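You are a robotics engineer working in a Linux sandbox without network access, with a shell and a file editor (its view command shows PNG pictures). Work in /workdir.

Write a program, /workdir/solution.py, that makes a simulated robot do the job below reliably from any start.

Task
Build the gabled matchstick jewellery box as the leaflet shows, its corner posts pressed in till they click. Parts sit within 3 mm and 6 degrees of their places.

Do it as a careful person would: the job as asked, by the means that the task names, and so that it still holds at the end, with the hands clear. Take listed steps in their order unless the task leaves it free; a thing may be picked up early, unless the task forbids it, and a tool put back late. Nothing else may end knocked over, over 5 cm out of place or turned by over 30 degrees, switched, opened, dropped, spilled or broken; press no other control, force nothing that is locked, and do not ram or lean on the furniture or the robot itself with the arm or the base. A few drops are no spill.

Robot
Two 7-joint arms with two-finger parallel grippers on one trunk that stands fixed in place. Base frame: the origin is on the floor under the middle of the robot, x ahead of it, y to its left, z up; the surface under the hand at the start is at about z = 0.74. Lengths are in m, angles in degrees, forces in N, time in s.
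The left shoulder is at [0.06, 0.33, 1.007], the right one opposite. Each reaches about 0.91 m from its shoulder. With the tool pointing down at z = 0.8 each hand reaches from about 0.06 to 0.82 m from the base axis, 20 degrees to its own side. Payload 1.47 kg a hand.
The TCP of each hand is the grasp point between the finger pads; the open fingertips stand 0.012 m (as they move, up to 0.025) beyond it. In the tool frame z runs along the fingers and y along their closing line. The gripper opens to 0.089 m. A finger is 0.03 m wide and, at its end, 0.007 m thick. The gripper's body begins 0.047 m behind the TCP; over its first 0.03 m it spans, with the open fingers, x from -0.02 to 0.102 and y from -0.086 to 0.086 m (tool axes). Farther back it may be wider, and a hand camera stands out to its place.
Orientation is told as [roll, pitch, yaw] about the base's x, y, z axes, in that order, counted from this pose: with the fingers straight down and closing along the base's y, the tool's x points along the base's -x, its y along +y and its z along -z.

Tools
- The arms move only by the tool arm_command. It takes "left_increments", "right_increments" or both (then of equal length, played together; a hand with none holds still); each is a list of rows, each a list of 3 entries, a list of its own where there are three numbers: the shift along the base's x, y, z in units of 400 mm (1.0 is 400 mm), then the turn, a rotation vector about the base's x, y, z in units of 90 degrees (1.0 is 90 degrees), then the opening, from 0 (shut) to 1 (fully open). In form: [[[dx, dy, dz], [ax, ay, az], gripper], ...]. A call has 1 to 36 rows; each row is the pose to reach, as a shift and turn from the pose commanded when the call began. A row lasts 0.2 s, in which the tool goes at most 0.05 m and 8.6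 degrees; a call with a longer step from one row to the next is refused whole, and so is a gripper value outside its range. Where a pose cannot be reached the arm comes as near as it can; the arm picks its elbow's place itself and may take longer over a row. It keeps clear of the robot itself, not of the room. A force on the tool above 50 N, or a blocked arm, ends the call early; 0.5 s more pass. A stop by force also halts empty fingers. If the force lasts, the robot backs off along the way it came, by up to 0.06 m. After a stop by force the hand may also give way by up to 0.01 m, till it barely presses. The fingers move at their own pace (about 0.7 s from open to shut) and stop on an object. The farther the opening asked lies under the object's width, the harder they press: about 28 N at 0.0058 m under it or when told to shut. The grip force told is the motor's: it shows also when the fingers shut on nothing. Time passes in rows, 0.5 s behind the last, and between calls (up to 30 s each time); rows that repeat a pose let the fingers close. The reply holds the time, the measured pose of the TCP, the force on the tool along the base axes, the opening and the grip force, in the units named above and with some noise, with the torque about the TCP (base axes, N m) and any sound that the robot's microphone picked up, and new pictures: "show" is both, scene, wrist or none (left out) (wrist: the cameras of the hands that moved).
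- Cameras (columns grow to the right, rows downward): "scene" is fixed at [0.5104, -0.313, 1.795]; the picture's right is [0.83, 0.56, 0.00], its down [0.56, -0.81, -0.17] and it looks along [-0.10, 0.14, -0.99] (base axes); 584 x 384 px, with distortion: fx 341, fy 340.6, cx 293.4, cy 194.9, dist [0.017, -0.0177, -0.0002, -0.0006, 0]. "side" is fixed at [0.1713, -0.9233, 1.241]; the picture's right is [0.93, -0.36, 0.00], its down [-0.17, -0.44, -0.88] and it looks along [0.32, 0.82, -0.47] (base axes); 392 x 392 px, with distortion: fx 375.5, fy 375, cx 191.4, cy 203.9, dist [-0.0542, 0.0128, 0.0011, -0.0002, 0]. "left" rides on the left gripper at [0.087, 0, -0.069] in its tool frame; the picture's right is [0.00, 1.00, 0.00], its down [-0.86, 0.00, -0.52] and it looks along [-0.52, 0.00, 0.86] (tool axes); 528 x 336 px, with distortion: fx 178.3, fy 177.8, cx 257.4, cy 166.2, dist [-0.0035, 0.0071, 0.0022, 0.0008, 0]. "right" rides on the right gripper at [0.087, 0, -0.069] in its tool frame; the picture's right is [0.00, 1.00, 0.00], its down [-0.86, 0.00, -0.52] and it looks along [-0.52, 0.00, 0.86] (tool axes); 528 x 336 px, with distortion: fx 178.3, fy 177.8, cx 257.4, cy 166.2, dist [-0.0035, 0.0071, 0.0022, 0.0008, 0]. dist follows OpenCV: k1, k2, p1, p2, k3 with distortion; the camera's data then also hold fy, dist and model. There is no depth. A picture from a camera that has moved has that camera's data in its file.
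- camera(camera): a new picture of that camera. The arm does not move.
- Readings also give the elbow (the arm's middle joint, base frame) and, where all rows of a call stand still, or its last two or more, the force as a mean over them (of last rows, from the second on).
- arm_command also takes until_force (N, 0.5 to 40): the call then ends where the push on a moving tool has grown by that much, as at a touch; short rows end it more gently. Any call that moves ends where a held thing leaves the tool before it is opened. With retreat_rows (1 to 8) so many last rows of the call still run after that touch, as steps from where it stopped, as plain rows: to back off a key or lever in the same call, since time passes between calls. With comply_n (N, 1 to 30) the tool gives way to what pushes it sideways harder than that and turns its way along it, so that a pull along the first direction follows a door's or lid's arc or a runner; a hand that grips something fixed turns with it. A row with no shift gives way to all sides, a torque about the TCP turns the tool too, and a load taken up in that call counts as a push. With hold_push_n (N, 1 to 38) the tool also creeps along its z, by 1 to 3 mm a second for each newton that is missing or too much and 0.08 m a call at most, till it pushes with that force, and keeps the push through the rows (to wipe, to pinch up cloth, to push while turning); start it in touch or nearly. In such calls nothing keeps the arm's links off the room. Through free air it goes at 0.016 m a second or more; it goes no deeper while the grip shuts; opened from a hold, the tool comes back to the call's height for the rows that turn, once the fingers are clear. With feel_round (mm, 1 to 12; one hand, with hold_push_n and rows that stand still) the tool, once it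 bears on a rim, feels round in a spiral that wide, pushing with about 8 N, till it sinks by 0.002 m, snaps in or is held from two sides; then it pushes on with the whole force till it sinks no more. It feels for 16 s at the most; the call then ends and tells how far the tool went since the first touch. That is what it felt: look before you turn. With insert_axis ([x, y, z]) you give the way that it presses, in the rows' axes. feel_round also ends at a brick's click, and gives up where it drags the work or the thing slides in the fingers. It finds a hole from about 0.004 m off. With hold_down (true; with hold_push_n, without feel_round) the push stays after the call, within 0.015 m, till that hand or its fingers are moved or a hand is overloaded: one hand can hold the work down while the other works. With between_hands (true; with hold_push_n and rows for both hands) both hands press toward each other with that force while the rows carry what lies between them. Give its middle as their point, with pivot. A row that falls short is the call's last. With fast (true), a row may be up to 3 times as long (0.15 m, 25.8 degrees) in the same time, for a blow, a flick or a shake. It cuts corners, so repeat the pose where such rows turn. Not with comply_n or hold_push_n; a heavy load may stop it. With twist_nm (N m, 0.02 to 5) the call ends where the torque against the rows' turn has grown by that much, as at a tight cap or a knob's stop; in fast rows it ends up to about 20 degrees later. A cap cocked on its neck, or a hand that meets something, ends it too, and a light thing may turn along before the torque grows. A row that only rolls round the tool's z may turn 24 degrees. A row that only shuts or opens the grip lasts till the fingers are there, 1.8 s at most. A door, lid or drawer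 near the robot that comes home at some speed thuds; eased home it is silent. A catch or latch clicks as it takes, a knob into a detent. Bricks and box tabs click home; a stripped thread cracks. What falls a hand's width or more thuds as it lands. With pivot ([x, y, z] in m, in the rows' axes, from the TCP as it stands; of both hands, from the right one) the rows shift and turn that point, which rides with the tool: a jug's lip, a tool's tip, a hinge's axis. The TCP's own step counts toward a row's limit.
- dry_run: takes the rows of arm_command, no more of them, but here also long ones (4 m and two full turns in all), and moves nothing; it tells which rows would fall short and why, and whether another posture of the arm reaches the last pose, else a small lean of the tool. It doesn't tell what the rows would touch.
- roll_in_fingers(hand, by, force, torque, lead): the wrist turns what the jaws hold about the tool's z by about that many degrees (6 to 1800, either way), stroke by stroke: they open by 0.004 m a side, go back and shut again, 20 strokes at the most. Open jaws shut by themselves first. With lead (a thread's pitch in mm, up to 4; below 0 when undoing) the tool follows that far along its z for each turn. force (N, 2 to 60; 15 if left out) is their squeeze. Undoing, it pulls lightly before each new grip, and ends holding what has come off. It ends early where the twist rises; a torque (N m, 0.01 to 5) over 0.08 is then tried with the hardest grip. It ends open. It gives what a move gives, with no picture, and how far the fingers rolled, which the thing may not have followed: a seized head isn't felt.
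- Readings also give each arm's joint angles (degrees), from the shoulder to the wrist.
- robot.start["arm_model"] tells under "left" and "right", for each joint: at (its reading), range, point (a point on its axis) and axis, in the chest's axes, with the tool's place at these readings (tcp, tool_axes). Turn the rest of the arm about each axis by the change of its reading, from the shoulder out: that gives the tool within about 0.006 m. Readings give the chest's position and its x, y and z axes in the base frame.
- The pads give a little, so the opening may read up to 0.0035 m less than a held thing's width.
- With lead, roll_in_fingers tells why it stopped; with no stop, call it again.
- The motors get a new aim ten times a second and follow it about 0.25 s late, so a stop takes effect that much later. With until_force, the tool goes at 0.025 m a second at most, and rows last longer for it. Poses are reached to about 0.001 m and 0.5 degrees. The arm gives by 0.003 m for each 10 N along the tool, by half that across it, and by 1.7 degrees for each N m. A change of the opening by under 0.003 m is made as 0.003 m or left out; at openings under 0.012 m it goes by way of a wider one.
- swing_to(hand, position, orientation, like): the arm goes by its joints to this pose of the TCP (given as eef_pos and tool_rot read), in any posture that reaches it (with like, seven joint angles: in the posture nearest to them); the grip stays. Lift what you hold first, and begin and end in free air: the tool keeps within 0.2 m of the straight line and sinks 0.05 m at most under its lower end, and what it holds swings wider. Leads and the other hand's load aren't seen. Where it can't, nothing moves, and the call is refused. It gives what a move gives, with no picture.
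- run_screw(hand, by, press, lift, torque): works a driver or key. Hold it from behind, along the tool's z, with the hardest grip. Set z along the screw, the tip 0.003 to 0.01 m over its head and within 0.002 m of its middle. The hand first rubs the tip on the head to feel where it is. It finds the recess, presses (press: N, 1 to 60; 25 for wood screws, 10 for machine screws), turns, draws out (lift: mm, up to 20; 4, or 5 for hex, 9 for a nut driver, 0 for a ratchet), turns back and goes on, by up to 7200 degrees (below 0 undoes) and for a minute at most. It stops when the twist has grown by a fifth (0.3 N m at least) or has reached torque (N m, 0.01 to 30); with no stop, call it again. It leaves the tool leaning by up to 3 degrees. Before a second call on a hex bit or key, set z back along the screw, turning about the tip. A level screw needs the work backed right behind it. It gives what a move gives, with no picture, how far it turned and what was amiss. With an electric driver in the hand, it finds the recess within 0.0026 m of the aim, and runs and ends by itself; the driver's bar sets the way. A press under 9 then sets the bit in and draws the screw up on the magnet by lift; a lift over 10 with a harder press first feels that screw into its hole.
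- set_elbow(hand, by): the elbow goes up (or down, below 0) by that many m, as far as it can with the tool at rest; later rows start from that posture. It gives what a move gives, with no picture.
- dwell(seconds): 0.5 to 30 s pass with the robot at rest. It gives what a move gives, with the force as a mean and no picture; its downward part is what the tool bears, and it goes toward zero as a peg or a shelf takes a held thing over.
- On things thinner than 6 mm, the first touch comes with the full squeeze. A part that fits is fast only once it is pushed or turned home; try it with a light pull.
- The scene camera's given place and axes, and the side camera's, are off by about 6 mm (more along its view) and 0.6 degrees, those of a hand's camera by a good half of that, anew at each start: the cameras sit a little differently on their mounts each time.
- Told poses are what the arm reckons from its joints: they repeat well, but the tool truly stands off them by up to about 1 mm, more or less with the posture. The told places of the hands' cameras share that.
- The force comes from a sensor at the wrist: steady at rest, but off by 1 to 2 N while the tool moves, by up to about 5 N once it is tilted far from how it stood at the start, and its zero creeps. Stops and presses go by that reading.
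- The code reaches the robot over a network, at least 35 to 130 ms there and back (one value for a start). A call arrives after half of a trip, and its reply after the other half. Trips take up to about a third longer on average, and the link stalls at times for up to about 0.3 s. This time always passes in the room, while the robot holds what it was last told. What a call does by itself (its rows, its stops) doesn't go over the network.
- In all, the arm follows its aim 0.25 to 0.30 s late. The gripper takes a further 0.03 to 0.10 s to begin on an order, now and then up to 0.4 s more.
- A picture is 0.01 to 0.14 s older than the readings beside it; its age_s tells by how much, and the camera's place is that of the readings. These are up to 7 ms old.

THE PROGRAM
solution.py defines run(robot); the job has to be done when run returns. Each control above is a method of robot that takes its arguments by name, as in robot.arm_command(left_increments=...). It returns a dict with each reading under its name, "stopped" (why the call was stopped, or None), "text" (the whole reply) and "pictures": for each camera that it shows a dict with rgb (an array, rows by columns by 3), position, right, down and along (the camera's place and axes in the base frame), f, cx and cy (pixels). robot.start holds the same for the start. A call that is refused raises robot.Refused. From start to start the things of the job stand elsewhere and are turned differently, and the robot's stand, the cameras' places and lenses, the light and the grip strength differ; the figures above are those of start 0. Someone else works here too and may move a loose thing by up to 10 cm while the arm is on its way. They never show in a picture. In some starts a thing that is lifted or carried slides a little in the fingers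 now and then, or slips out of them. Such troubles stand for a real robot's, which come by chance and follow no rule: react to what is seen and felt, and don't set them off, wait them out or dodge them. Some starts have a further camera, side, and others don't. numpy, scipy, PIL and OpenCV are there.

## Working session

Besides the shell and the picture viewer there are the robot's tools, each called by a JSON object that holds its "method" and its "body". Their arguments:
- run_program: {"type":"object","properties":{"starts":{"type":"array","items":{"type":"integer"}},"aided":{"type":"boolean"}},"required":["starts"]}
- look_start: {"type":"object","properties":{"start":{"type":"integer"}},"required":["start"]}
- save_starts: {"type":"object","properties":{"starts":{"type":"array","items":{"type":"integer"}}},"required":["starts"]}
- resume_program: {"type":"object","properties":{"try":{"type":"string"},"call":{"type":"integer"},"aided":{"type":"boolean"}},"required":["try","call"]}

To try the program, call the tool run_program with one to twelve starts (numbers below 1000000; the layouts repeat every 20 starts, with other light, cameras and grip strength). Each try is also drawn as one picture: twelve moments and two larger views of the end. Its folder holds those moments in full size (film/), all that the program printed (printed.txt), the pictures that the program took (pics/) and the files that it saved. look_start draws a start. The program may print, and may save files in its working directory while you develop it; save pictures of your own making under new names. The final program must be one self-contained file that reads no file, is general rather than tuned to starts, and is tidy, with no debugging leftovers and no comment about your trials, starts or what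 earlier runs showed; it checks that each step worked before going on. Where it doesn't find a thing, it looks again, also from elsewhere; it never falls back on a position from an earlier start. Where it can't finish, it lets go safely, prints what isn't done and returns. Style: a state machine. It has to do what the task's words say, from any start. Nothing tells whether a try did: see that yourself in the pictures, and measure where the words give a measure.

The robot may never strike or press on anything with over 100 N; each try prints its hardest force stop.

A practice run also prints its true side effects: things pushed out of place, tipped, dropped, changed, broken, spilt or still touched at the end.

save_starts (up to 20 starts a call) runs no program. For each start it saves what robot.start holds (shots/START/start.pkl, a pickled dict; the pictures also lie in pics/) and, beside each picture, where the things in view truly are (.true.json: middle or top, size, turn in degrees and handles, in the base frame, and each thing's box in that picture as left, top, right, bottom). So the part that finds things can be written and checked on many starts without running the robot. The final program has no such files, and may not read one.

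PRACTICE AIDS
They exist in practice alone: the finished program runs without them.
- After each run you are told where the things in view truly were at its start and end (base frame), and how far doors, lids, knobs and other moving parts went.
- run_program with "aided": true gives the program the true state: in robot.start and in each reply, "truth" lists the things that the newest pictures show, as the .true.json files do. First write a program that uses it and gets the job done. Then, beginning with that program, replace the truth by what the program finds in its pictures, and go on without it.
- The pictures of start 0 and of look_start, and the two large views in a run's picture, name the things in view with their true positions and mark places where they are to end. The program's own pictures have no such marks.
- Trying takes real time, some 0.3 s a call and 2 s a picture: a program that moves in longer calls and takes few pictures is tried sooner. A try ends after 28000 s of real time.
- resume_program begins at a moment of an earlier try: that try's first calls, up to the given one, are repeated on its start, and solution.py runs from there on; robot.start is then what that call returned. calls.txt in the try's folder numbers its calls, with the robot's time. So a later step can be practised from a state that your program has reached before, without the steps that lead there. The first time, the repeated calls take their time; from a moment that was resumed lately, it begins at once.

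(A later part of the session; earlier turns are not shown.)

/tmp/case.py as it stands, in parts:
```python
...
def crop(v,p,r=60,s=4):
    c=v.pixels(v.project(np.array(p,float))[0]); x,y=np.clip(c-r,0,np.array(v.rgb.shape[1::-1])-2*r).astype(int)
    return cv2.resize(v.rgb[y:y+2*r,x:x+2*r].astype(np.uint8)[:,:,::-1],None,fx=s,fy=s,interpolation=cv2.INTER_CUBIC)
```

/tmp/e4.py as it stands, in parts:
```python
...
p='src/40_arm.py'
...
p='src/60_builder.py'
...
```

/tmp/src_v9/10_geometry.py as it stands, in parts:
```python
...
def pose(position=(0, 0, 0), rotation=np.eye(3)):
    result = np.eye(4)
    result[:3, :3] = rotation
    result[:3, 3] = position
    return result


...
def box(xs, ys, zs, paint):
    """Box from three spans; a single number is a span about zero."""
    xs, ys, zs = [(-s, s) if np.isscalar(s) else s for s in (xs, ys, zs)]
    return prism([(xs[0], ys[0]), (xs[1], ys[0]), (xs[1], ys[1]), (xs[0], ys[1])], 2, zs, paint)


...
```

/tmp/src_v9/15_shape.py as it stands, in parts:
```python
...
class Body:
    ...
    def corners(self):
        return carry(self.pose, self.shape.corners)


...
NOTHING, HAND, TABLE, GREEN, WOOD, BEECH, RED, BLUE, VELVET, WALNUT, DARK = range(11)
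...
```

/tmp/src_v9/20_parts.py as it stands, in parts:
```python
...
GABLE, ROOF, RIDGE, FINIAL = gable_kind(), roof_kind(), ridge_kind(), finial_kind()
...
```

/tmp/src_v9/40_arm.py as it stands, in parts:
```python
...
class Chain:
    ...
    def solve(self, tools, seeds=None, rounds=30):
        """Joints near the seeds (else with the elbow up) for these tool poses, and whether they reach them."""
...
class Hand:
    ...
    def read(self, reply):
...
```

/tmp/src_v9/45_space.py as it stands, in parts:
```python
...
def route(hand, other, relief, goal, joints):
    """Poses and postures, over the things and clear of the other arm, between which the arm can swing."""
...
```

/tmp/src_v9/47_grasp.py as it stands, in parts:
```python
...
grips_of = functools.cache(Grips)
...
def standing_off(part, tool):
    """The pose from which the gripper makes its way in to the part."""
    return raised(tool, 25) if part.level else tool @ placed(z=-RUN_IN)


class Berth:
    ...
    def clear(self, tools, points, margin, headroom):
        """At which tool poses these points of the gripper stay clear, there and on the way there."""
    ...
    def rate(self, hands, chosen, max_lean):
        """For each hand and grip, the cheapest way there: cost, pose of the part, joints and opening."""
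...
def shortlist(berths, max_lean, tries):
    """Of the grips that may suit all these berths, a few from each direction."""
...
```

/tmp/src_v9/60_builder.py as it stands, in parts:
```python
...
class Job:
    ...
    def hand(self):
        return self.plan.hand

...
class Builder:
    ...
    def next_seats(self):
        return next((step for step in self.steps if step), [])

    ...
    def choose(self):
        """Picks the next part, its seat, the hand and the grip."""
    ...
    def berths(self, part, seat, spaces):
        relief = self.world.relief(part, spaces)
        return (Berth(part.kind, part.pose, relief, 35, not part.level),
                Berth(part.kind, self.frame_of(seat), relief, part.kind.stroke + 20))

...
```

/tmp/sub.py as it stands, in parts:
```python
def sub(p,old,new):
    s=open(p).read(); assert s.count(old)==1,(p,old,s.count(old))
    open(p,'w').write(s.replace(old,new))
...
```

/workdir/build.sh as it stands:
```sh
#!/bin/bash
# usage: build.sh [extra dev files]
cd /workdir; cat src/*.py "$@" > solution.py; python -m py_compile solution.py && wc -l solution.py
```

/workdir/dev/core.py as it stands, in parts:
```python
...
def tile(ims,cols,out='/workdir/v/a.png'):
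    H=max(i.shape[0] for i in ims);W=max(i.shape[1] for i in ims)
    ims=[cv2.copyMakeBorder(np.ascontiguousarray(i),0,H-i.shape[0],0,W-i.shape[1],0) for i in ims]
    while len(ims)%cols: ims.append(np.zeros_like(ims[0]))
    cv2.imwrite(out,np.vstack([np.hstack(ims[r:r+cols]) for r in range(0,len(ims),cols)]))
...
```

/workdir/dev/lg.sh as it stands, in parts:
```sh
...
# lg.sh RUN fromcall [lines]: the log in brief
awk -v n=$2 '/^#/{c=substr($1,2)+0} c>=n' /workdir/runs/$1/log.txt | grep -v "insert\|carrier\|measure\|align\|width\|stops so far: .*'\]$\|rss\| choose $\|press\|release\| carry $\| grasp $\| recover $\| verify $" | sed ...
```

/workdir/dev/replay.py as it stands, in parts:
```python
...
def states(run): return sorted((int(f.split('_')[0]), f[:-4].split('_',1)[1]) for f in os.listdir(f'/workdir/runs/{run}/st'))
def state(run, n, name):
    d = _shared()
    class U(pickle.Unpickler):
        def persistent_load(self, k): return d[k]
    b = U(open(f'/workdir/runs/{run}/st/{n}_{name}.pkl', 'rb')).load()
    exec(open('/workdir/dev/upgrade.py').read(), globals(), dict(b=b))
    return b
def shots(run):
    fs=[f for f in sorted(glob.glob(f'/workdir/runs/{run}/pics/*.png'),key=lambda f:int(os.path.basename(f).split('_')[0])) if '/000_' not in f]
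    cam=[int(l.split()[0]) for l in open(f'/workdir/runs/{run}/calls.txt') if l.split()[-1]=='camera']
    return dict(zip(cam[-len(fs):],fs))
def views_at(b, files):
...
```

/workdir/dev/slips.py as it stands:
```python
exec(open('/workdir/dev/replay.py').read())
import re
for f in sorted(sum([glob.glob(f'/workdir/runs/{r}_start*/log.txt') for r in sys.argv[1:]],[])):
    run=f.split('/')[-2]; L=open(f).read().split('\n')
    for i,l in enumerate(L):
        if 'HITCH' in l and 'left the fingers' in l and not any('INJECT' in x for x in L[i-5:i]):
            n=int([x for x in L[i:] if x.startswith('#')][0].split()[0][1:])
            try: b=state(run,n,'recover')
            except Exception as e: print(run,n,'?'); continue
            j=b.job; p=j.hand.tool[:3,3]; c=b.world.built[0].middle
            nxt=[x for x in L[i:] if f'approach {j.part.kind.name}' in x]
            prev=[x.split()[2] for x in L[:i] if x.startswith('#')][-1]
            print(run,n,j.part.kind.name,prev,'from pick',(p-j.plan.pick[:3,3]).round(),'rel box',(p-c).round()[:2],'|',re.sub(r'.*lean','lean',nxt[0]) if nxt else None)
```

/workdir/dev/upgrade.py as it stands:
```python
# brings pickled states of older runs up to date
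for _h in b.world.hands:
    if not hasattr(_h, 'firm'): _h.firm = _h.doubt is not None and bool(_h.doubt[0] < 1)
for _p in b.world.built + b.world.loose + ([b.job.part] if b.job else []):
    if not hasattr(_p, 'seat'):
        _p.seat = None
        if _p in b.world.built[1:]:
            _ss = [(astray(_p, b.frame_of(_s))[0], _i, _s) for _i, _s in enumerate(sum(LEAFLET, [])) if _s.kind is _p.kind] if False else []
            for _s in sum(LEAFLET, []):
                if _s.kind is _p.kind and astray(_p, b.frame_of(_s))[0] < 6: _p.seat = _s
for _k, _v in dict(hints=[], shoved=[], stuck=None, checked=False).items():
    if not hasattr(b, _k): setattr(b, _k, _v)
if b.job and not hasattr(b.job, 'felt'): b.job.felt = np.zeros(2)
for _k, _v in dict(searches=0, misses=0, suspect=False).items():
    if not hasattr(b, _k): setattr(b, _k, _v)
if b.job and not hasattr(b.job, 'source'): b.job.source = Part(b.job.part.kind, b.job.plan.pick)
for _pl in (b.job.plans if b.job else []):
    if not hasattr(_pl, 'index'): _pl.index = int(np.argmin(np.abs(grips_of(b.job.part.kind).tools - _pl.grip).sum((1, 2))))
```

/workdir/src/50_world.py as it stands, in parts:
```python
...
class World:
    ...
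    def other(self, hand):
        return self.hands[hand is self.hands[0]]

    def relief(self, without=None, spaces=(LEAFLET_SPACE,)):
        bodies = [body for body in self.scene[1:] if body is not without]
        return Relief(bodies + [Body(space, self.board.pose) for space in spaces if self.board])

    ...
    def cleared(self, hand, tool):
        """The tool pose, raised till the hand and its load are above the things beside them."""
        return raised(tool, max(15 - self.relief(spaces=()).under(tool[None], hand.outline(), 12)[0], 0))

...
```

```bash
cd /workdir; awk 'NR>=722' runs/031_start127/log.txt | grep "HITCH\|approach\|drags\|    shove\|  pick\|  verify" | sed -e 's/  */ /g' -e 's/np.float64//g' -e 's/shift \[[^]]*\]//' | cut -c1-160 | head -34; cat dev/show.py
```

```text
#2071 6858s approach finial right cost 2.8 lean 10/10 w 16 open 32/32 at [687. -75. 751.] to [570. 32. 912.]
#2072 6869s approach finial right cost 2.8 lean 10/10 w 16 open 32/32 at [687. -75. 751.] to [570. 32. 912.]
#2072 6873s approach finial right cost 7.6 lean 30/30 w 16 open 32/32 at [687. -75. 751.] to [570. 32. 912.]
#2072 6877s approach finial right cost 7.6 lean 30/30 w 16 open 32/32 at [687. -75. 751.] to [570. 32. 912.]
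#2072 6881s approach finial right cost 7.7 lean 30/30 w 16 open 32/32 at [687. -75. 751.] to [570. 32. 912.]
#2072 6884s approach finial right cost 7.7 lean 30/30 w 16 open 32/32 at [687. -75. 751.] to [570. 32. 912.]
#2072 6888s approach finial right cost 7.8 lean 50/50 w 16 open 32/32 at [687. -75. 751.] to [570. 32. 912.]
 pick finial share 0.49 col 0.97 off [-0.23 -0.51 0. ] [ 0. -0. 0.]  true-seen [-5.1 -0.4 -4.5] tilt 90 100_pick.jpg
 HITCH the fingers met something beside the finial
#2098 6967s approach finial right cost 7.7 lean 18/10 w 16 open 32/32 at [684. -76. 748.] to [428. -0. 759.] STOP
#2099 6998s approach finial right cost 7.7 lean 18/10 w 16 open 32/32 at [684. -76. 748.] to [428. -0. 759.] STOP
#2126 7229s approach finial right cost 2.9 lean 9/10 w 16 open 32/32 at [686. -75. 751.] to [570. 32. 912.]
#2127 7242s approach finial right cost 2.9 lean 9/10 w 16 open 32/32 at [686. -75. 751.] to [570. 32. 912.]
#2127 7245s approach finial right cost 6.7 lean 29/30 w 16 open 23/32 at [686. -75. 751.] to [570. 32. 912.]
#2128 7255s approach finial right cost 6.7 lean 29/30 w 16 open 23/32 at [686. -75. 751.] to [570. 32. 912.]
#2128 7258s approach finial right cost 6.8 lean 29/30 w 16 open 23/32 at [686. -75. 751.] to [570. 32. 912.]
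#2128 7262s approach finial right cost 6.8 lean 29/30 w 16 open 23/32 at [686. -75. 751.] to [570. 32. 912.]
#2128 7265s approach finial right cost 7.9 lean 49/50 w 16 open 27/32 at [686. -75. 751.] to [570. 32. 912.]
 pick finial share 0.52 col 0.97 off [ 0.69 -0.53 0. ] [-0. -0. 0.01]  true-seen [-5.1 -0.5 -4.4] tilt 90 101_pick.jpg
 HITCH the fingers met something beside the finial
#2155 7341s approach finial right cost 5.4 lean 21/50 w 16 open 32/32 at [682. -77. 750.] to [428. -0. 759.] STOP
#2156 7375s approach finial right cost 5.4 lean 21/50 w 16 open 32/32 at [682. -77. 750.] to [428. -0. 759.] STOP
#2156 7389s approach finial right cost 6.2 lean 29/40 w 16 open 27/32 at [682. -77. 750.] to [428. -0. 759.] STOP
 pick finial share 0.26 col 0.94 off [ 0.44 -1.1 -0.03] [ 1.02 0.79 -1.34]  true-seen [-0.2 1.6 -2.7] tilt 90 102_pick.jpg
 HITCH the fingers met something beside the finial
#2180 7454s approach finial right cost 10.8 lean 18/90 w 16 open 32/32 at [684. -76. 751.] to [570. 32. 912.]
#2181 7471s approach finial right cost 10.8 lean 18/90 w 16 open 32/32 at [684. -76. 751.] to [570. 32. 912.]
#2181 7498s approach finial right cost 6.2 lean 13/18 w 16 open 32/27 at [684. -76. 751.] to [432. 8. 759.] STOP
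 pick finial share 0.66 col 0.86 off [ 1.8 -0.48 -0.1 ] [ 0.46 -3.03 -0.96]  true-seen [-3.6 0.9 -3.5] tilt 90 103_pick.jpg
 HITCH the fingers met something beside the finial
#2223 7639s approach finial right cost 8.8 lean 28/60 w 16 open 27/32 at [682. -76. 747.] to [428. -0. 759.] STOP
#2237 7822s approach finial right cost 8.2 lean 10/10 w 16 open 32/32 at [684. -76. 748.] to [428. -0. 759.] STOP
#2238 7851s approach finial right cost 8.2 lean 10/10 w 16 open 32/32 at [684. -76. 748.] to [428. -0. 759.] STOP
#2254 8028s approach finial right cost 9.9 lean 27/60 w 16 open 32/32 at [682. -77. 747.] to [428. -0. 759.] STOP
# show.py RUN CALL [CALL...]: the pictures taken up to these calls, with the believed loose parts drawn in
exec(open('/workdir/dev/replay.py').read())
run=sys.argv[1]; sh=shots(run); ims=[]
for a in sys.argv[2:]:
    k=max(k for k in sh if k<=int(a)); print(k,sh[k])
    ims.append(cv2.resize(cv2.imread(sh[k]),None,fx=float(os.environ.get('S',1.5)),fy=float(os.environ.get('S',1.5)),interpolation=cv2.INTER_CUBIC))
tile(ims,2)
```

```bash
cd /workdir; ls runs | cut -d_ -f1 | uniq -c | tail -14 | tr '\n' ' '; echo; python dev/slips.py 022 023 024 025 026 027 028 029 030 031 2>&1 | cut -c1-170
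```

```text
      4 019       4 020       5 021       1 022       1 023       8 024       1 025       1 026       8 027       8 028       8 029       8 030       8 031       2 032 
024_start22 501 long wall carry from pick [  0.   3. 111.] rel box [ 59. 273.] | None
024_start34 756 end wall carry from pick [  4.  -1. 112.] rel box [-33. 324.] | lean 0/0 w 5 open 21/21 at [483. 300. 788.] to [520.  55. 767.]
024_start34 825 lid carry from pick [158.   4. 151.] rel box [1. 3.] | lean 3/0 w 14 open 30/30 at [500. -26. 860.] to [520. -24. 842.]
027_start41 63 post carry from pick [ -1.  -1. 129.] rel box [-197.  369.] | lean 13/0 w 18 open 34/34 at [487. 446. 795.] to [627. 155. 767.]
027_start53 1525 gable carry from pick [82. 55. 90.] rel box [-176.   -3.] | lean 10/10 w 9 open 25/25 at [502. 130. 778.] to [669.   1. 847.]
027_start58 360 long wall hand_over from pick [-38. -34. 128.] rel box [ 51. 236.] | lean 4/61 w 75 open 91/93 at [674. 243. 765.] to [662. -24. 767.] RELAY
027_start58 1064 roof panel hand_over from pick [ -2.   4. 192.] rel box [  13. -195.] | lean 40/5 w 24 open 40/40 at [ 633. -216.  762.] to [649. -24. 869.]
028_start101 1018 finial carry from pick [175. 187. 209.] rel box [ -20. -181.] | lean 60/30 w 16 open 32/32 at [ 609. -181.  759.] to [668. 133. 913.]
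028_start101 1044 finial carry from pick [ 19.  29. 125.] rel box [ -35. -217.] | lean 10/80 w 16 open 32/32 at [599. -98. 759.] to [668. 133. 913.]
028_start103 67 post carry from pick [ 227. -265.  103.] rel box [ 30. -51.] | lean 0/0 w 18 open 34/34 at [371. 291. 794.] to [611. -55. 767.]
028_start104 648 end wall carry from pick [  1.  -1. 112.] rel box [-35. 215.] | lean 11/0 w 5 open 21/21 at [534. 292. 793.] to [570. 155. 767.]
028_start107 220 post carry from pick [  2.  -0. 129.] rel box [-194.  370.] | lean 30/60 w 18 open 34/34 at [370. 408. 749.] to [ 525. -105.  767.]
029_start109 673 end wall carry from pick [ -1.  -1. 162.] rel box [-36. 215.] | lean 12/0 w 5 open 21/21 at [581. 237. 793.] to [619. -56. 767.]
029_start115 63 post carry from pick [  2.  -1. 129.] rel box [-194.  266.] | lean 0/0 w 18 open 34/34 at [473. 191. 794.] to [ 712. -155.  767.]
029_start115 91 post carry from pick [ 179. -206.  115.] rel box [-17.  60.] | lean 3/0 w 18 open 34/34 at [682.  81. 761.] to [530. 113. 760.] STOP
029_start115 697 end wall carry from pick [ 31. -96. 149.] rel box [ -4. 230.] | lean 1/61 w 74 open 90/92 at [698. 230. 766.] to [669.   5. 767.] RELAY
030_start60 65 post carry from pick [126. -47. 155.] rel box [-70. 167.] | lean 0/0 w 18 open 34/34 at [373. 142. 794.] to [612. -45. 767.]
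031_start120 1038 finial carry from pick [ 57.  43. 108.] rel box [ -96. -279.] | lean 0/0 w 16 open 32/32 at [ 454. -421.  763.] to [ 568. -183.  912.]
031_start120 1065 finial carry from pick [ 58.  56. 119.] rel box [ -57. -240.] | lean 0/0 w 16 open 32/32 at [ 502. -377.  763.] to [ 568. -183.  912.]
031_start121 874 lid carry from pick [ -1.  -1. 154.] rel box [-147.  -36.] | lean 0/0 w 14 open 30/30 at [525.  39. 769.] to [670.  75. 842.]
031_start124 330 dish carry from pick [156. 138. 144.] rel box [ -30. -281.] | lean 7/0 w 34 open 50/50 at [ 545. -157.  765.] to [568. 122. 757.]
031_start127 623 long wall carry from pick [ -2.  -0. 162.] rel box [  9. 270.] | lean 23/0 w 5 open 21/21 at [600. 245. 794.] to [527. -26. 767.]
031_start127 765 end wall carry from pick [  39. -228.  202.] rel box [ 3. 97.] | lean 11/65 w 74 open 90/92 at [594. 102. 762.] to [570.  54. 767.] RELAY
031_start135 215 post carry from pick [ -0.  -2. 128.] rel box [-197.  369.] | lean 0/0 w 18 open 34/34 at [472. 295. 794.] to [626.   4. 767.]
```

```bash
cd /workdir; sed -n 112,140p src/20_parts.py; sed -n 449,464p runs/031_start127/log.txt | cut -c1-150; cat > /tmp/c7.py <<'E'
exec(open('/tmp/case.py').read())
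run='031_start127'
sts=[s for s in states(run) if s[1]=='shove' and s[0]>1140]
for s in sts[:3]+sts[10:11]:
    b=state(run,*s); w=b.world; p=b.stuck[0]
    print(s,p.middle,p.pose[2,:3],p.level,[ (t['centre'],t['tilt']) for t in b.truth if t['name']=='roof panel'])
b=state(run,*sts[1]); w=b.world; part=b.stuck[0]; seat=b.next_seats()[0]
src,tg=b.berths(part,seat,())
print('usable',src.usable.sum(),len(shortlist([src],95,12)),len(src.rate(w.hands,shortlist([src],95,12),95)))
print(np.unique(src.grips.groups[src.usable.any(0)]//1000,return_counts=True), part.pose, part.corners.min(0),part.corners.max(0))
sh=shots(run); ks=[k for k in sh if k<=sts[1][0]][-3:]
vs=[views_at(b,[sh[k]])[1][0] for k in ks]
tile([crop(v,part.middle,90,3) for v in vs],3)
E
python /tmp/c7.py
```

```text
              prism(backing, 1, (-4.6, 1.9), WOOD),
              *mirrored([prism([(63.4, 6.5), (63.4, 9), (0, 53.3), (0, 50.8)], 1, fan, RED)], 0)]
    pinches = [(1, prism(backing, 1, (-4.7, 4.7), WOOD), (x, 0, 28 - abs(x) / 3)) for x in (0, 30, -30)]
    pinches += [(2, box(8, 4.7, (0, height), WOOD), (0, 0, height / 2)) for height in (53, 42)]
    return Kind("gable", solids, twins=[placed(y=6.5, yaw=180)], rests=[EX * 90, EX * -90], pinches=pinches,
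                stroke=7.5, rack=rack(63.4, 5.2, 11.3, 8.9))


def roof_kind():
    dormer = prism([(18.6, 4.9), (6.7, 21.5), (-19.5, 4.9)], 1, (-11.9, 11.9), WOOD)
    solids = [box(32.8, 74.3, (0, 4.9), WOOD), dormer, box((4.2, 7.7), 11.9, (20, 22.2), RED),
              *mirrored([box((32.8, 36.1), 74.3, (0, 4.9), RED)], 0)]
    pinches = [(1, dormer, (3, 0, 12))] + [(0, box(36, 74, (0, 4.9), WOOD), (0, y, 2.5)) for y in (0, 45, -45)]
    twins = [placed(yaw=180), pose(EZ * 4.9, turn(EX * 180)), pose(EZ * 4.9, turn(EY * 180))]
    return Kind("roof panel", solids, twins=twins, rests=[EX * 166, EX * -166], pinches=pinches, stroke=9)


def ridge_kind():
    fin, blade = box(3.5, 73.6, (8.8, 24.7), WOOD), box((-7, 2.3), 73, 1.7, WOOD)
    halves = [prism([(1.5, 8.5), (9.8, 2.7), (9.8, 6.1), (1.5, 11.9)], 1, (-73.6, 73.6), WOOD),
              prism([(9.8, 2.7), (11.8, 1.8), (11.8, 4.7), (9.8, 6.1)], 1, (-73.6, 73.6), RED),
              box((9.5, 9.8), 0.15, (0.3, 0.6), WOOD), cone((2.5, 2.5), (24.7, 34.7), BEECH, (0, 58))]
    pinches = [(0, fin, (0, y, 19)) for y in (0, 30)]
    pinches += [(2, blade, (-3, y, 0), pose((9.8, 0, 4), turn(EY * 35))) for y in (30, -30)]
    return Kind("ridge", [fin] + repeated(halves, 180), likes=[EZ * 180], rests=[EY * 107], pinches=pinches, stroke=6)


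def finial_kind():
    outline = [(7.9, 0), (7.9, 10.6), (5.7, 14.3), (6.1, 16.9), (1, 23)]
    INJECT drop of roof panel at [ 559. -120.  958.] moving [-1. 14. -2.]
    HITCH the roof panel has left the fingers
#1153 3720s recover 
#1157 3726s inspect 
#1167 3838s search 
#1167 3838s survey 
#1214 3994s choose 
#1214 3994s inspect 
#1224 4050s choose 
#1224 4051s drag 
#1224 4051s shove 
    shove right roof panel [ 638.73 -264.66  757.  ] [ -0. -15.   0.] [ 0.  0. -1.]
#1232 4089s inspect 
#1243 4128s choose 
#1243 4129s drag 
#1243 4129s shove 
(1224, 'shove') [ 638.73 -264.66  757.  ] [ 0.56  0.02 -0.83] False [([0.638, -0.263, 0.757], 146), ([0.607, -0.025, 0.877], 35)]
(1243, 'shove') [ 640.87 -287.25  756.31] [ 0.59  0.   -0.81] False [([0.64, -0.286, 0.756], 145), ([0.607, -0.025, 0.877], 35)]
(1264, 'shove') [ 640.02 -288.82  756.74] [ 0.59  0.01 -0.81] False [([0.64, -0.287, 0.756], 145), ([0.607, -0.025, 0.877], 35)]
(1420, 'shove') [ 647.3  -267.41  756.6 ] [ 0.59  0.01 -0.81] False [([0.647, -0.266, 0.756], 145), ([0.607, -0.025, 0.877], 35)]
usable 0 0 0
(array([], dtype=int64), array([], dtype=int64)) [[  -0.81   -0.01   -0.59  647.37]
 [  -0.01    1.     -0.   -287.2 ]
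 [   0.59    0.     -0.81  765.3 ]
 [   0.      0.      0.      1.  ]] [ 614.41 -361.91  739.95] [ 677.46 -212.51  786.68]
```

View /workdir/v/a.png

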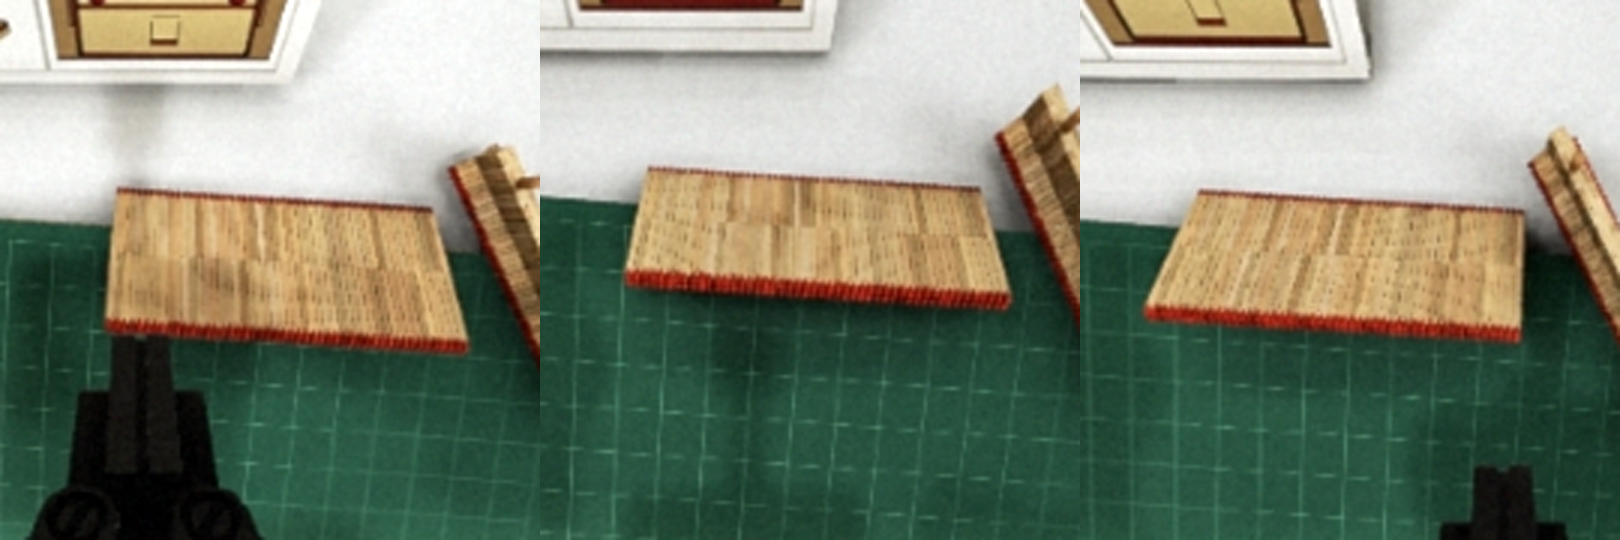

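```bash
cd /workdir; python - <<'E'
exec(open('/tmp/sub.py').read())
sub('src/20_parts.py','''    pinches = [(1, dormer, (3, 0, 12))] + [(0, box(36, 74, (0, 4.9), WOOD), (0, y, 2.5)) for y in (0, 45, -45)]
''','''    plate = box(36, 74, (0, 4.9), WOOD)
    pinches = [(1, dormer, (3, 0, 12))] + [(0, plate, (0, y, 2.5)) for y in (0, 45, -45)]
    pinches += [(2, plate, (x, y, 2.5)) for x in (26, -26) for y in (48, -48)]
''')
E
cat > /tmp/c7.py <<'E'
exec(open('/tmp/case.py').read())
run='031_start127'
t=time.time(); g=grips_of(ROOF); print(len(g.tools),time.time()-t)
sts=[s for s in states(run) if s[1]=='shove' and s[0]>1140]
for s in sts[:2]+sts[10:11]:
    b=state(run,*s); w=b.world; b.banned.clear(); t=time.time(); nxt=b.choose()
    print(s,nxt.__name__,round(time.time()-t,1),b.job and [(p.hand.name,round(p.cost,1),p.key,p.width,(p.pick@p.grip)[:3,2],(p.put@p.grip)[:3,2]) for p in b.job.plans])
    if b.job:
        plan=b.job.plan; hand=plan.hand; hand.width=plan.pick_opening; gl=w.cleared(hand,standing_off(b.job.part,b.job.part.pose@plan.grip))
        print('   route',route(hand,w.other(hand),w.relief(),gl,hand.chain.solve(gl,plan.pick_joints)[0][0]) is not None)
for run,n in (('031_start127',1092),('031_start127',1137),('031_start139',931),('031_start139',1027)):
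    b=state(run,n,'choose'); b.banned.clear(); t=time.time(); b.choose(); print(run,n,round(time.time()-t,1),[(p.hand.name,round(p.cost,1),p.key) for p in b.job.plans])
E
python /tmp/c7.py
```

```text
91260 6.695798635482788
(1224, 'shove') approach 10.3 [('right', np.float64(6.4), ('right', np.int64(5161)), np.float64(4.9), array([ 0.76,  0.38, -0.52]), array([ 0.49,  0.64, -0.59])), ('left', np.float64(4.2), ('left', np.int64(181)), np.float64(23.8), array([ 0.23, -0.75, -0.62]), array([ 0.57,  0.  , -0.82]))]
   route True
(1243, 'shove') approach 9.8 [('left', np.float64(5.7), ('left', np.int64(4181)), np.float64(4.9), array([ 0.81,  0.01, -0.59]), array([ 0.07, -0.8 , -0.59])), ('right', np.float64(5.2), ('right', np.int64(-171)), np.float64(23.8), array([ 0.21,  0.72, -0.66]), array([ 0.42,  0.  , -0.91]))]
   route False
(1420, 'shove') approach 10.5 [('left', np.float64(5.7), ('left', np.int64(4181)), np.float64(4.9), array([ 0.81, -0.04, -0.59]), array([ 0.07, -0.8 , -0.59])), ('right', np.float64(5.2), ('right', np.int64(-171)), np.float64(23.8), array([ 0.21,  0.72, -0.66]), array([ 0.42,  0.  , -0.91]))]
   route False
031_start127 1092 0.7 [('right', np.float64(6.8), ('right', np.int64(-151)))]
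031_start127 1137 0.3 [('right', np.float64(3.3), ('right', np.int64(181)))]
031_start139 931 1.8 [('right', np.float64(3.6), ('right', np.int64(181)))]
031_start139 1027 0.3 [('right', np.float64(3.5), ('right', np.int64(181)))]
```

```bash
cd /workdir; cat rs.sh; ./rs.sh 031_start127 1224_choose
```

```text
#!/bin/bash
# usage: rs.sh RUN CALL_state [extra dev files]   builds a dev solution that resumes from a saved state
cd /workdir; echo "RESUME='/workdir/runs/$1/st/$2.pkl'" > dev/_resume.py; ls runs/$1/st/$2.pkl; shift 2; ./build.sh dev/trace.py dev/_resume.py "$@"
runs/031_start127/st/1224_choose.pkl
3048 solution.py
```

{"method": "resume_program", "body": {"try": "031_start127", "call": 1224, "aided": true}}

```text
start 127: the program ran to its end; ended at 2643 s after 289 calls; force stops 0; side effects: none; picture: runs/033_start127/film.png
truly, at the start (base frame, m): ring cushion middle [0.382, -0.183, 0.763], turned -90.0 degrees; earring dish middle [0.49, -0.381, 0.763], turned -84.0 degrees; earring dish middle [0.382, -0.327, 0.763], turned -90.0 degrees; long wall middle [0.627, 0.245, 0.788], turned -90.0 degrees; long wall middle [0.58, 0.245, 0.788], turned -90.0 degrees; end wall middle [0.533, 0.3, 0.788], turned -90.0 degrees; end wall middle [0.533, 0.19, 0.788], turned -90.0 degrees; lid board middle [0.412, -0.025, 0.769], turned -90.0 degrees; gable end middle [0.432, 0.25, 0.778], turned -90.0 degrees; gable end middle [0.484, 0.25, 0.778], turned 90.0 degrees; roof panel middle [0.53, -0.25, 0.762], turned -90.0 degrees; roof panel middle [0.64, -0.259, 0.762], turned 89.0 degrees; ridge middle [0.635, -0.405, 0.769], turned -141.0 degrees; finial middle [0.425, -0.404, 0.762], turned 127.0 degrees; finial middle [0.513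, -0.463, 0.747], turned 175.0 degrees; corner post middle [0.373, 0.345, 0.794], turned -90.0 degrees
truly, at the end (base frame, m): ring cushion middle [0.57, -0.024, 0.769], turned 90.0 degrees; earring dish middle [0.57, -0.071, 0.769], turned -90.0 degrees; earring dish middle [0.569, 0.023, 0.769], turned -90.0 degrees; long wall middle [0.612, -0.024, 0.804], turned -90.0 degrees; long wall middle [0.527, -0.025, 0.804], turned 90.0 degrees; end wall middle [0.569, 0.056, 0.804], turned -180.0 degrees; end wall middle [0.57, -0.105, 0.804], turned 0.0 degrees; lid board middle [0.57, -0.025, 0.857], turned 90.0 degrees; gable end middle [0.569, 0.049, 0.874], turned -180.0 degrees; gable end middle [0.57, -0.099, 0.874], turned 0.0 degrees; roof panel middle [0.533, -0.025, 0.877], turned -90.0 degrees; roof panel middle [0.607, -0.025, 0.877], turned 90.0 degrees; ridge middle [0.57, -0.024, 0.905], turned -90.0 degrees; finial middle [0.569, 0.034, 0.923], turned -174.0 degrees; finial middle [0.57, -0.082, 0.923], turned -22.0 degrees; corner post middle [0.527, -0.105, 0.8], turned -90.0 degrees
END #1512 2878s hitches 7 left 0
```

```bash
cd /workdir; grep "HITCH\|approach\|hand_over\|drags\|    shove" runs/033_start127/log.txt | cut -c1-150; ./build.sh dev/trace.py
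```

```text
#1224 2208s approach roof panel right cost 6.4 lean 59/54 w 5 open 21/23 at [ 639. -265.  757.] to [540. -26. 869.] RELAY
#1234 2235s hand_over 
#1298 2423s approach ridge right cost 2.7 lean 0/0 w 7 open 23/23 at [ 636. -406.  768.] to [570. -25. 887.]
#1319 2466s approach ridge right cost 2.3 lean 0/0 w 7 open 23/23 at [ 638. -411.  768.] to [570. -25. 887.]
#1395 2609s approach finial right cost 5.7 lean 50/40 w 16 open 32/32 at [ 513. -464.  748.] to [570. -83. 912.]
#1442 2724s approach finial right cost 1.6 lean 0/0 w 16 open 32/32 at [ 425. -406.  763.] to [570.  32. 912.]
3047 solution.py
```

{"method": "run_program", "body": {"starts": [162,163,165,168,169,170,173,199], "aided": true}}

```text
start 162: the program ran to its end; ended at 1725 s after 1119 calls; force stops 0; side effects: none; picture: runs/034_start162/film.png
truly, at the start (base frame, m): ring cushion middle [0.553, -0.179, 0.763], turned 38.0 degrees; earring dish middle [0.512, -0.258, 0.763], turned -113.0 degrees; earring dish middle [0.532, -0.327, 0.763], turned -90.0 degrees; long wall middle [0.777, 0.245, 0.788], turned -90.0 degrees; long wall middle [0.73, 0.245, 0.788], turned -90.0 degrees; end wall middle [0.683, 0.3, 0.788], turned -90.0 degrees; end wall middle [0.683, 0.19, 0.788], turned -90.0 degrees; lid board middle [0.562, -0.025, 0.769], turned -90.0 degrees; gable end middle [0.582, 0.25, 0.778], turned -90.0 degrees; gable end middle [0.634, 0.25, 0.778], turned 90.0 degrees; roof panel middle [0.637, -0.25, 0.762], turned -90.0 degrees; roof panel middle [0.749, -0.25, 0.762], turned 90.0 degrees; ridge middle [0.712, -0.393, 0.769], turned 0.0 degrees; finial middle [0.509, -0.369, 0.762], turned -47.0 degrees; finial middle [0.553, -0.374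, 0.762], turned 42.0 degrees; corner post middle [0.523, 0.345, 0.794], turned -90.0 degrees
truly, at the end (base frame, m): ring cushion middle [0.719, -0.025, 0.769], turned 90.0 degrees; earring dish middle [0.719, 0.022, 0.769], turned 90.0 degrees; earring dish middle [0.719, -0.072, 0.769], turned -90.0 degrees; long wall middle [0.676, -0.025, 0.805], turned -90.0 degrees; long wall middle [0.761, -0.025, 0.804], turned -90.0 degrees; end wall middle [0.719, -0.106, 0.804], turned 0.0 degrees; end wall middle [0.719, 0.054, 0.804], turned 0.0 degrees; lid board middle [0.718, -0.026, 0.857], turned -90.0 degrees; gable end middle [0.718, 0.048, 0.874], turned -180.0 degrees; gable end middle [0.718, -0.099, 0.874], turned 0.0 degrees; roof panel middle [0.68, -0.026, 0.877], turned -90.0 degrees; roof panel middle [0.755, -0.025, 0.877], turned 90.0 degrees; ridge middle [0.717, -0.025, 0.905], turned 90.0 degrees; finial middle [0.717, -0.083, 0.923], turned 52.0 degrees; finial middle [0.717, 0.032, 0.923], turned 96.0 degrees; corner post middle [0.762, 0.055, 0.8], turned 180.0 degrees
Hitch: the post has left the fingers.
END #1119 3046s hitches 1 left 0

start 163: the program ran to its end; ended at 1760 s after 1148 calls; force stops 0; side effects: none; picture: runs/034_start163/film.png
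truly, at the start (base frame, m): ring cushion middle [0.385, -0.393, 0.76], turned -175.0 degrees; earring dish middle [0.345, -0.197, 0.763], turned -156.0 degrees; earring dish middle [0.349, -0.267, 0.763], turned -73.0 degrees; long wall middle [0.627, 0.295, 0.788], turned -90.0 degrees; long wall middle [0.58, 0.295, 0.788], turned -90.0 degrees; end wall middle [0.533, 0.35, 0.788], turned -90.0 degrees; end wall middle [0.533, 0.24, 0.788], turned -90.0 degrees; lid board middle [0.393, 0.001, 0.769], turned 102.0 degrees; gable end middle [0.432, 0.3, 0.778], turned -90.0 degrees; gable end middle [0.484, 0.3, 0.778], turned 90.0 degrees; roof panel middle [0.487, -0.2, 0.762], turned -90.0 degrees; roof panel middle [0.613, -0.193, 0.762], turned -110.0 degrees; ridge middle [0.608, -0.346, 0.769], turned 160.0 degrees; finial middle [0.454, -0.297, 0.762], turned -76.0 degrees; finial middle [0.423, -0.152, 0.762], turned -82.0 degrees; corner post middle [0.373, 0.395, 0.794], turned -90.0 degrees
truly, at the end (base frame, m): ring cushion middle [0.568, 0.025, 0.769], turned -90.0 degrees; earring dish middle [0.569, 0.071, 0.769], turned 90.0 degrees; earring dish middle [0.569, -0.023, 0.769], turned -90.0 degrees; long wall middle [0.611, 0.024, 0.804], turned -90.0 degrees; long wall middle [0.526, 0.024, 0.804], turned 90.0 degrees; end wall middle [0.569, 0.105, 0.804], turned -180.0 degrees; end wall middle [0.569, -0.056, 0.804], turned 0.0 degrees; lid board middle [0.569, 0.025, 0.857], turned 90.0 degrees; gable end middle [0.568, 0.098, 0.874], turned -180.0 degrees; gable end middle [0.569, -0.049, 0.874], turned 0.0 degrees; roof panel middle [0.531, 0.024, 0.877], turned -90.0 degrees; roof panel middle [0.606, 0.024, 0.877], turned 90.0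 degrees; ridge middle [0.568, 0.023, 0.905], turned -90.0 degrees; finial middle [0.569, -0.035, 0.923], turned 23.0 degrees; finial middle [0.568, 0.081, 0.923], turned -69.0 degrees; corner post middle [0.527, 0.105, 0.8], turned -180.0 degrees
Hitch: the fingers met something beside the roof panel.
END #1148 3112s hitches 1 left 0

start 165: the program ran to its end; ended at 1696 s after 1057 calls; force stops 0; side effects: none; picture: runs/034_start165/film.png
truly, at the start (base frame, m): ring cushion middle [0.317, -0.13, 0.763], turned 149.0 degrees; earring dish middle [0.332, -0.207, 0.763], turned -90.0 degrees; earring dish middle [0.332, -0.277, 0.763], turned -90.0 degrees; long wall middle [0.577, 0.295, 0.788], turned -90.0 degrees; long wall middle [0.53, 0.295, 0.788], turned -90.0 degrees; end wall middle [0.483, 0.35, 0.788], turned -90.0 degrees; end wall middle [0.483, 0.24, 0.788], turned -90.0 degrees; lid board middle [0.362, 0.025, 0.769], turned -90.0 degrees; gable end middle [0.382, 0.3, 0.778], turned -90.0 degrees; gable end middle [0.434, 0.3, 0.778], turned 90.0 degrees; roof panel middle [0.437, -0.2, 0.762], turned -90.0 degrees; roof panel middle [0.549, -0.2, 0.762], turned 90.0 degrees; ridge middle [0.561, -0.345, 0.769], turned -154.0 degrees; finial middle [0.385, -0.35, 0.762], turned 130.0 degrees; finial middle [0.458, -0.355, 0.762], turned -142.0 degrees; corner post middle [0.323, 0.395, 0.794], turned -90.0 degrees
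truly, at the end (base frame, m): ring cushion middle [0.519, 0.025, 0.769], turned 90.0 degrees; earring dish middle [0.519, 0.072, 0.769], turned -90.0 degrees; earring dish middle [0.518, -0.022, 0.769], turned 90.0 degrees; long wall middle [0.561, 0.026, 0.804], turned -90.0 degrees; long wall middle [0.476, 0.025, 0.804], turned -90.0 degrees; end wall middle [0.519, 0.105, 0.804], turned -180.0 degrees; end wall middle [0.519, -0.054, 0.804], turned 0.0 degrees; lid board middle [0.518, 0.025, 0.857], turned -90.0 degrees; gable end middle [0.518, 0.098, 0.874], turned -180.0 degrees; gable end middle [0.519, -0.049, 0.874], turned 0.0 degrees; roof panel middle [0.481, 0.024, 0.877], turned -90.0 degrees; roof panel middle [0.555, 0.024, 0.877], turned 90.0 degrees; ridge middle [0.518, 0.024, 0.905], turned -90.0 degrees; finial middle [0.518, 0.082, 0.923], turned 170.0 degrees; finial middle [0.518, -0.034, 0.923], turned -113.0 degrees; corner post middle [0.476, 0.105, 0.8], turned -91.0 degrees
END #1057 3033s hitches 0 left 0

start 168: the program ran to its end; ended at 1854 s after 1141 calls; force stops 0; side effects: none; picture: runs/034_start168/film.png
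truly, at the start (base frame, m): ring cushion middle [0.315, -0.345, 0.763], turned 118.0 degrees; earring dish middle [0.348, -0.207, 0.763], turned 38.0 degrees; earring dish middle [0.275, -0.278, 0.758], turned 0.0 degrees; long wall middle [0.577, 0.295, 0.788], turned -90.0 degrees; long wall middle [0.53, 0.295, 0.788], turned -90.0 degrees; end wall middle [0.483, 0.35, 0.788], turned -90.0 degrees; end wall middle [0.483, 0.24, 0.788], turned -90.0 degrees; lid board middle [0.362, 0.025, 0.769], turned -90.0 degrees; gable end middle [0.382, 0.3, 0.778], turned -90.0 degrees; gable end middle [0.434, 0.3, 0.778], turned 90.0 degrees; roof panel middle [0.437, -0.2, 0.762], turned -90.0 degrees; roof panel middle [0.549, -0.2, 0.762], turned 90.0 degrees; ridge middle [0.512, -0.343, 0.769], turned 0.0 degrees; finial middle [0.438, -0.309, 0.762], turned 3.0 degrees; finial middle [0.497, -0.3, 0.762], turned 41.0 degrees; corner post middle [0.323, 0.395, 0.794], turned -90.0 degrees
truly, at the end (base frame, m): ring cushion middle [0.519, 0.025, 0.769], turned 90.0 degrees; earring dish middle [0.518, 0.073, 0.769], turned 90.0 degrees; earring dish middle [0.519, -0.022, 0.769], turned 90.0 degrees; long wall middle [0.561, 0.026, 0.804], turned -90.0 degrees; long wall middle [0.476, 0.026, 0.804], turned -90.0 degrees; end wall middle [0.519, 0.105, 0.804], turned -180.0 degrees; end wall middle [0.519, -0.055, 0.804], turned 180.0 degrees; lid board middle [0.518, 0.026, 0.857], turned -90.0 degrees; gable end middle [0.518, 0.099, 0.874], turned -179.0 degrees; gable end middle [0.518, -0.048, 0.874], turned 1.0 degrees; roof panel middle [0.481, 0.025, 0.877], turned -90.0 degrees; roof panel middle [0.555, 0.026, 0.877], turned 90.0 degrees;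 ridge middle [0.518, 0.025, 0.905], turned 90.0 degrees; finial middle [0.518, -0.033, 0.923], turned 103.0 degrees; finial middle [0.518, 0.083, 0.923], turned -20.0 degrees; corner post middle [0.476, 0.105, 0.8], turned 180.0 degrees
Hitch: the end wall has left the fingers.
Hitch: the gable has left the fingers.
END #1140 3204s hitches 2 left 0

start 169: the program ran to its end; ended at 1770 s after 1137 calls; force stops 0; side effects: none; picture: runs/034_start169/film.png
truly, at the start (base frame, m): ring cushion middle [0.396, -0.139, 0.763], turned -36.0 degrees; earring dish middle [0.406, -0.371, 0.763], turned 156.0 degrees; earring dish middle [0.446, -0.235, 0.763], turned 26.0 degrees; long wall middle [0.677, 0.295, 0.788], turned -90.0 degrees; long wall middle [0.63, 0.295, 0.788], turned -90.0 degrees; end wall middle [0.583, 0.35, 0.788], turned -90.0 degrees; end wall middle [0.583, 0.24, 0.788], turned -90.0 degrees; lid board middle [0.462, 0.025, 0.769], turned -90.0 degrees; gable end middle [0.482, 0.3, 0.778], turned -90.0 degrees; gable end middle [0.534, 0.3, 0.778], turned 90.0 degrees; roof panel middle [0.537, -0.2, 0.762], turned -90.0 degrees; roof panel middle [0.649, -0.2, 0.762], turned 90.0 degrees; ridge middle [0.612, -0.343, 0.769], turned 0.0 degrees; finial middle [0.54, -0.104, 0.762], turned -87.0 degrees; finial middle [0.506, -0.315, 0.762], turned 108.0 degrees; corner post middle [0.423, 0.395, 0.794], turned -90.0 degrees
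truly, at the end (base frame, m): ring cushion middle [0.619, 0.026, 0.769], turned -90.0 degrees; earring dish middle [0.619, 0.073, 0.769], turned -90.0 degrees; earring dish middle [0.618, -0.021, 0.769], turned 90.0 degrees; long wall middle [0.662, 0.025, 0.804], turned -90.0 degrees; long wall middle [0.576, 0.026, 0.804], turned 90.0 degrees; end wall middle [0.619, 0.105, 0.804], turned -180.0 degrees; end wall middle [0.619, -0.055, 0.804], turned -179.0 degrees; lid board middle [0.618, 0.026, 0.857], turned -90.0 degrees; gable end middle [0.618, 0.1, 0.874], turned 180.0 degrees; gable end middle [0.618, -0.048, 0.874], turned 0.0 degrees; roof panel middle [0.581, 0.026, 0.877], turned -90.0 degrees; roof panel middle [0.655, 0.025, 0.877], turned 90.0 degrees; ridge middle [0.618, 0.025, 0.905], turned 90.0 degrees; finial middle [0.618, 0.083, 0.923], turned -68.0 degrees; finial middle [0.618, -0.033, 0.923], turned -178.0 degrees; corner post middle [0.661, 0.106, 0.8], turned 180.0 degrees
END #1137 3155s hitches 0 left 0

start 170: the program ran to its end; ended at 1634 s after 1070 calls; force stops 0; side effects: none; picture: runs/034_start170/film.png
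truly, at the start (base frame, m): ring cushion middle [0.432, -0.133, 0.763], turned -90.0 degrees; earring dish middle [0.407, -0.202, 0.763], turned -177.0 degrees; earring dish middle [0.382, -0.371, 0.762], turned 113.0 degrees; long wall middle [0.677, 0.295, 0.788], turned -90.0 degrees; long wall middle [0.63, 0.295, 0.788], turned -90.0 degrees; end wall middle [0.583, 0.35, 0.788], turned -90.0 degrees; end wall middle [0.583, 0.24, 0.788], turned -90.0 degrees; lid board middle [0.462, 0.025, 0.769], turned -90.0 degrees; gable end middle [0.482, 0.3, 0.778], turned -90.0 degrees; gable end middle [0.534, 0.3, 0.778], turned 90.0 degrees; roof panel middle [0.537, -0.2, 0.762], turned -90.0 degrees; roof panel middle [0.649, -0.2, 0.762], turned 90.0 degrees; ridge middle [0.633, -0.349, 0.769], turned -33.0 degrees; finial middle [0.463, -0.179, 0.762], turned -147.0 degrees; finial middle [0.484, -0.309, 0.762], turned -86.0 degrees; corner post middle [0.423, 0.395, 0.794], turned -90.0 degrees
truly, at the end (base frame, m): ring cushion middle [0.619, 0.025, 0.769], turned -90.0 degrees; earring dish middle [0.619, 0.072, 0.769], turned -90.0 degrees; earring dish middle [0.619, -0.022, 0.769], turned -90.0 degrees; long wall middle [0.662, 0.025, 0.804], turned -90.0 degrees; long wall middle [0.576, 0.025, 0.804], turned 90.0 degrees; end wall middle [0.619, -0.055, 0.804], turned 180.0 degrees; end wall middle [0.619, 0.105, 0.804], turned 180.0 degrees; lid board middle [0.62, 0.025, 0.857], turned -90.0 degrees; gable end middle [0.62, 0.099, 0.874], turned 180.0 degrees; gable end middle [0.62, -0.048, 0.874], turned 0.0 degrees; roof panel middle [0.582, 0.026, 0.877], turned -90.0 degrees; roof panel middle [0.657, 0.026, 0.877], turned 90.0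 degrees; ridge middle [0.62, 0.026, 0.905], turned 90.0 degrees; finial middle [0.62, 0.084, 0.924], turned -148.0 degrees; finial middle [0.62, -0.032, 0.924], turned -104.0 degrees; corner post middle [0.661, 0.105, 0.8], turned -90.0 degrees
END #1070 2895s hitches 0 left 0

start 173: the program ran to its end; ended at 1583 s after 1033 calls; force stops 0; side effects: none; picture: runs/034_start173/film.png
truly, at the start (base frame, m): ring cushion middle [0.46, -0.069, 0.763], turned 35.0 degrees; earring dish middle [0.482, -0.157, 0.763], turned -90.0 degrees; earring dish middle [0.46, -0.248, 0.763], turned 167.0 degrees; long wall middle [0.727, 0.345, 0.788], turned -90.0 degrees; long wall middle [0.68, 0.345, 0.788], turned -90.0 degrees; end wall middle [0.633, 0.4, 0.788], turned -90.0 degrees; end wall middle [0.633, 0.29, 0.788], turned -90.0 degrees; lid board middle [0.512, 0.075, 0.769], turned -90.0 degrees; gable end middle [0.532, 0.35, 0.778], turned -90.0 degrees; gable end middle [0.584, 0.35, 0.778], turned 90.0 degrees; roof panel middle [0.587, -0.15, 0.762], turned -90.0 degrees; roof panel middle [0.699, -0.15, 0.762], turned 90.0 degrees; ridge middle [0.716, -0.256, 0.769], turned -2.0 degrees; finial middle [0.599, -0.281, 0.762], turned 46.0 degrees; finial middle [0.566, -0.368, 0.747], turned -179.0 degrees; corner post middle [0.473, 0.445, 0.794], turned -90.0 degrees
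truly, at the end (base frame, m): ring cushion middle [0.668, 0.075, 0.769], turned -90.0 degrees; earring dish middle [0.668, 0.121, 0.769], turned -90.0 degrees; earring dish middle [0.668, 0.027, 0.769], turned 90.0 degrees; long wall middle [0.711, 0.075, 0.804], turned -90.0 degrees; long wall middle [0.626, 0.075, 0.804], turned 90.0 degrees; end wall middle [0.669, -0.006, 0.804], turned 180.0 degrees; end wall middle [0.669, 0.154, 0.804], turned -180.0 degrees; lid board middle [0.668, 0.075, 0.857], turned 90.0 degrees; gable end middle [0.669, 0.148, 0.874], turned 180.0 degrees; gable end middle [0.669, 0.001, 0.874], turned 0.0 degrees; roof panel middle [0.631, 0.074, 0.877], turned -90.0 degrees; roof panel middle [0.706, 0.074, 0.877], turned 90.0 degrees; ridge middle [0.669, 0.073, 0.905], turned 90.0 degrees; finial middle [0.67, 0.131, 0.924], turned -172.0 degrees; finial middle [0.67, 0.015, 0.924], turned 82.0 degrees; corner post middle [0.711, -0.005, 0.8], turned 180.0 degrees
END #1033 2740s hitches 0 left 0

start 199: the program ran to its end; ended at 2414 s after 1467 calls; force stops 0; side effects: none; picture: runs/034_start199/film.png
truly, at the start (base frame, m): ring cushion middle [0.394, -0.119, 0.763], turned -145.0 degrees; earring dish middle [0.398, -0.21, 0.763], turned 119.0 degrees; earring dish middle [0.413, -0.38, 0.763], turned 91.0 degrees; long wall middle [0.677, 0.295, 0.788], turned -90.0 degrees; long wall middle [0.63, 0.295, 0.788], turned -90.0 degrees; end wall middle [0.583, 0.35, 0.788], turned -90.0 degrees; end wall middle [0.583, 0.24, 0.788], turned -90.0 degrees; lid board middle [0.462, 0.025, 0.769], turned -90.0 degrees; gable end middle [0.482, 0.3, 0.778], turned -90.0 degrees; gable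 end middle [0.534, 0.3, 0.778], turned 90.0 degrees; roof panel middle [0.551, -0.211, 0.762], turned -9.0 degrees; roof panel middle [0.732, -0.265, 0.76], turned -176.0 degrees; ridge middle [0.612, -0.343, 0.769], turned 0.0 degrees; finial middle [0.561, -0.3, 0.762], turned 119.0 degrees; finial middle [0.516, -0.43, 0.747], turned -101.0 degrees; corner post middle [0.423, 0.395, 0.794], turned -90.0 degrees
truly, at the end (base frame, m): ring cushion middle [0.619, 0.025, 0.769], turned -90.0 degrees; earring dish middle [0.619, 0.072, 0.769], turned 90.0 degrees; earring dish middle [0.62, -0.022, 0.769], turned 90.0 degrees; long wall middle [0.661, 0.025, 0.804], turned -90.0 degrees; long wall middle [0.577, 0.025, 0.804], turned 90.0 degrees; end wall middle [0.62, -0.056, 0.804], turned -180.0 degrees; end wall middle [0.619, 0.105, 0.804], turned -180.0 degrees; lid board middle [0.619, 0.024, 0.857], turned -90.0 degrees; gable end middle [0.619, 0.098, 0.874], turned 180.0 degrees; gable end middle [0.619, -0.05, 0.874], turned 0.0 degrees; roof panel middle [0.582, 0.024, 0.877], turned -90.0 degrees; roof panel middle [0.656, 0.025, 0.877], turned 90.0 degrees; ridge middle [0.619, 0.023, 0.905], turned 90.0 degrees; finial middle [0.619, -0.035, 0.923], turned 9.0 degrees; finial middle [0.619, 0.081, 0.923], turned -113.0 degrees; corner post middle [0.662, 0.105, 0.8], turned -90.0 degrees
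Hitch: the roof panel has left the fingers.
Hitch: the finial did not go in.
END #1467 4281s hitches 2 left 0
```

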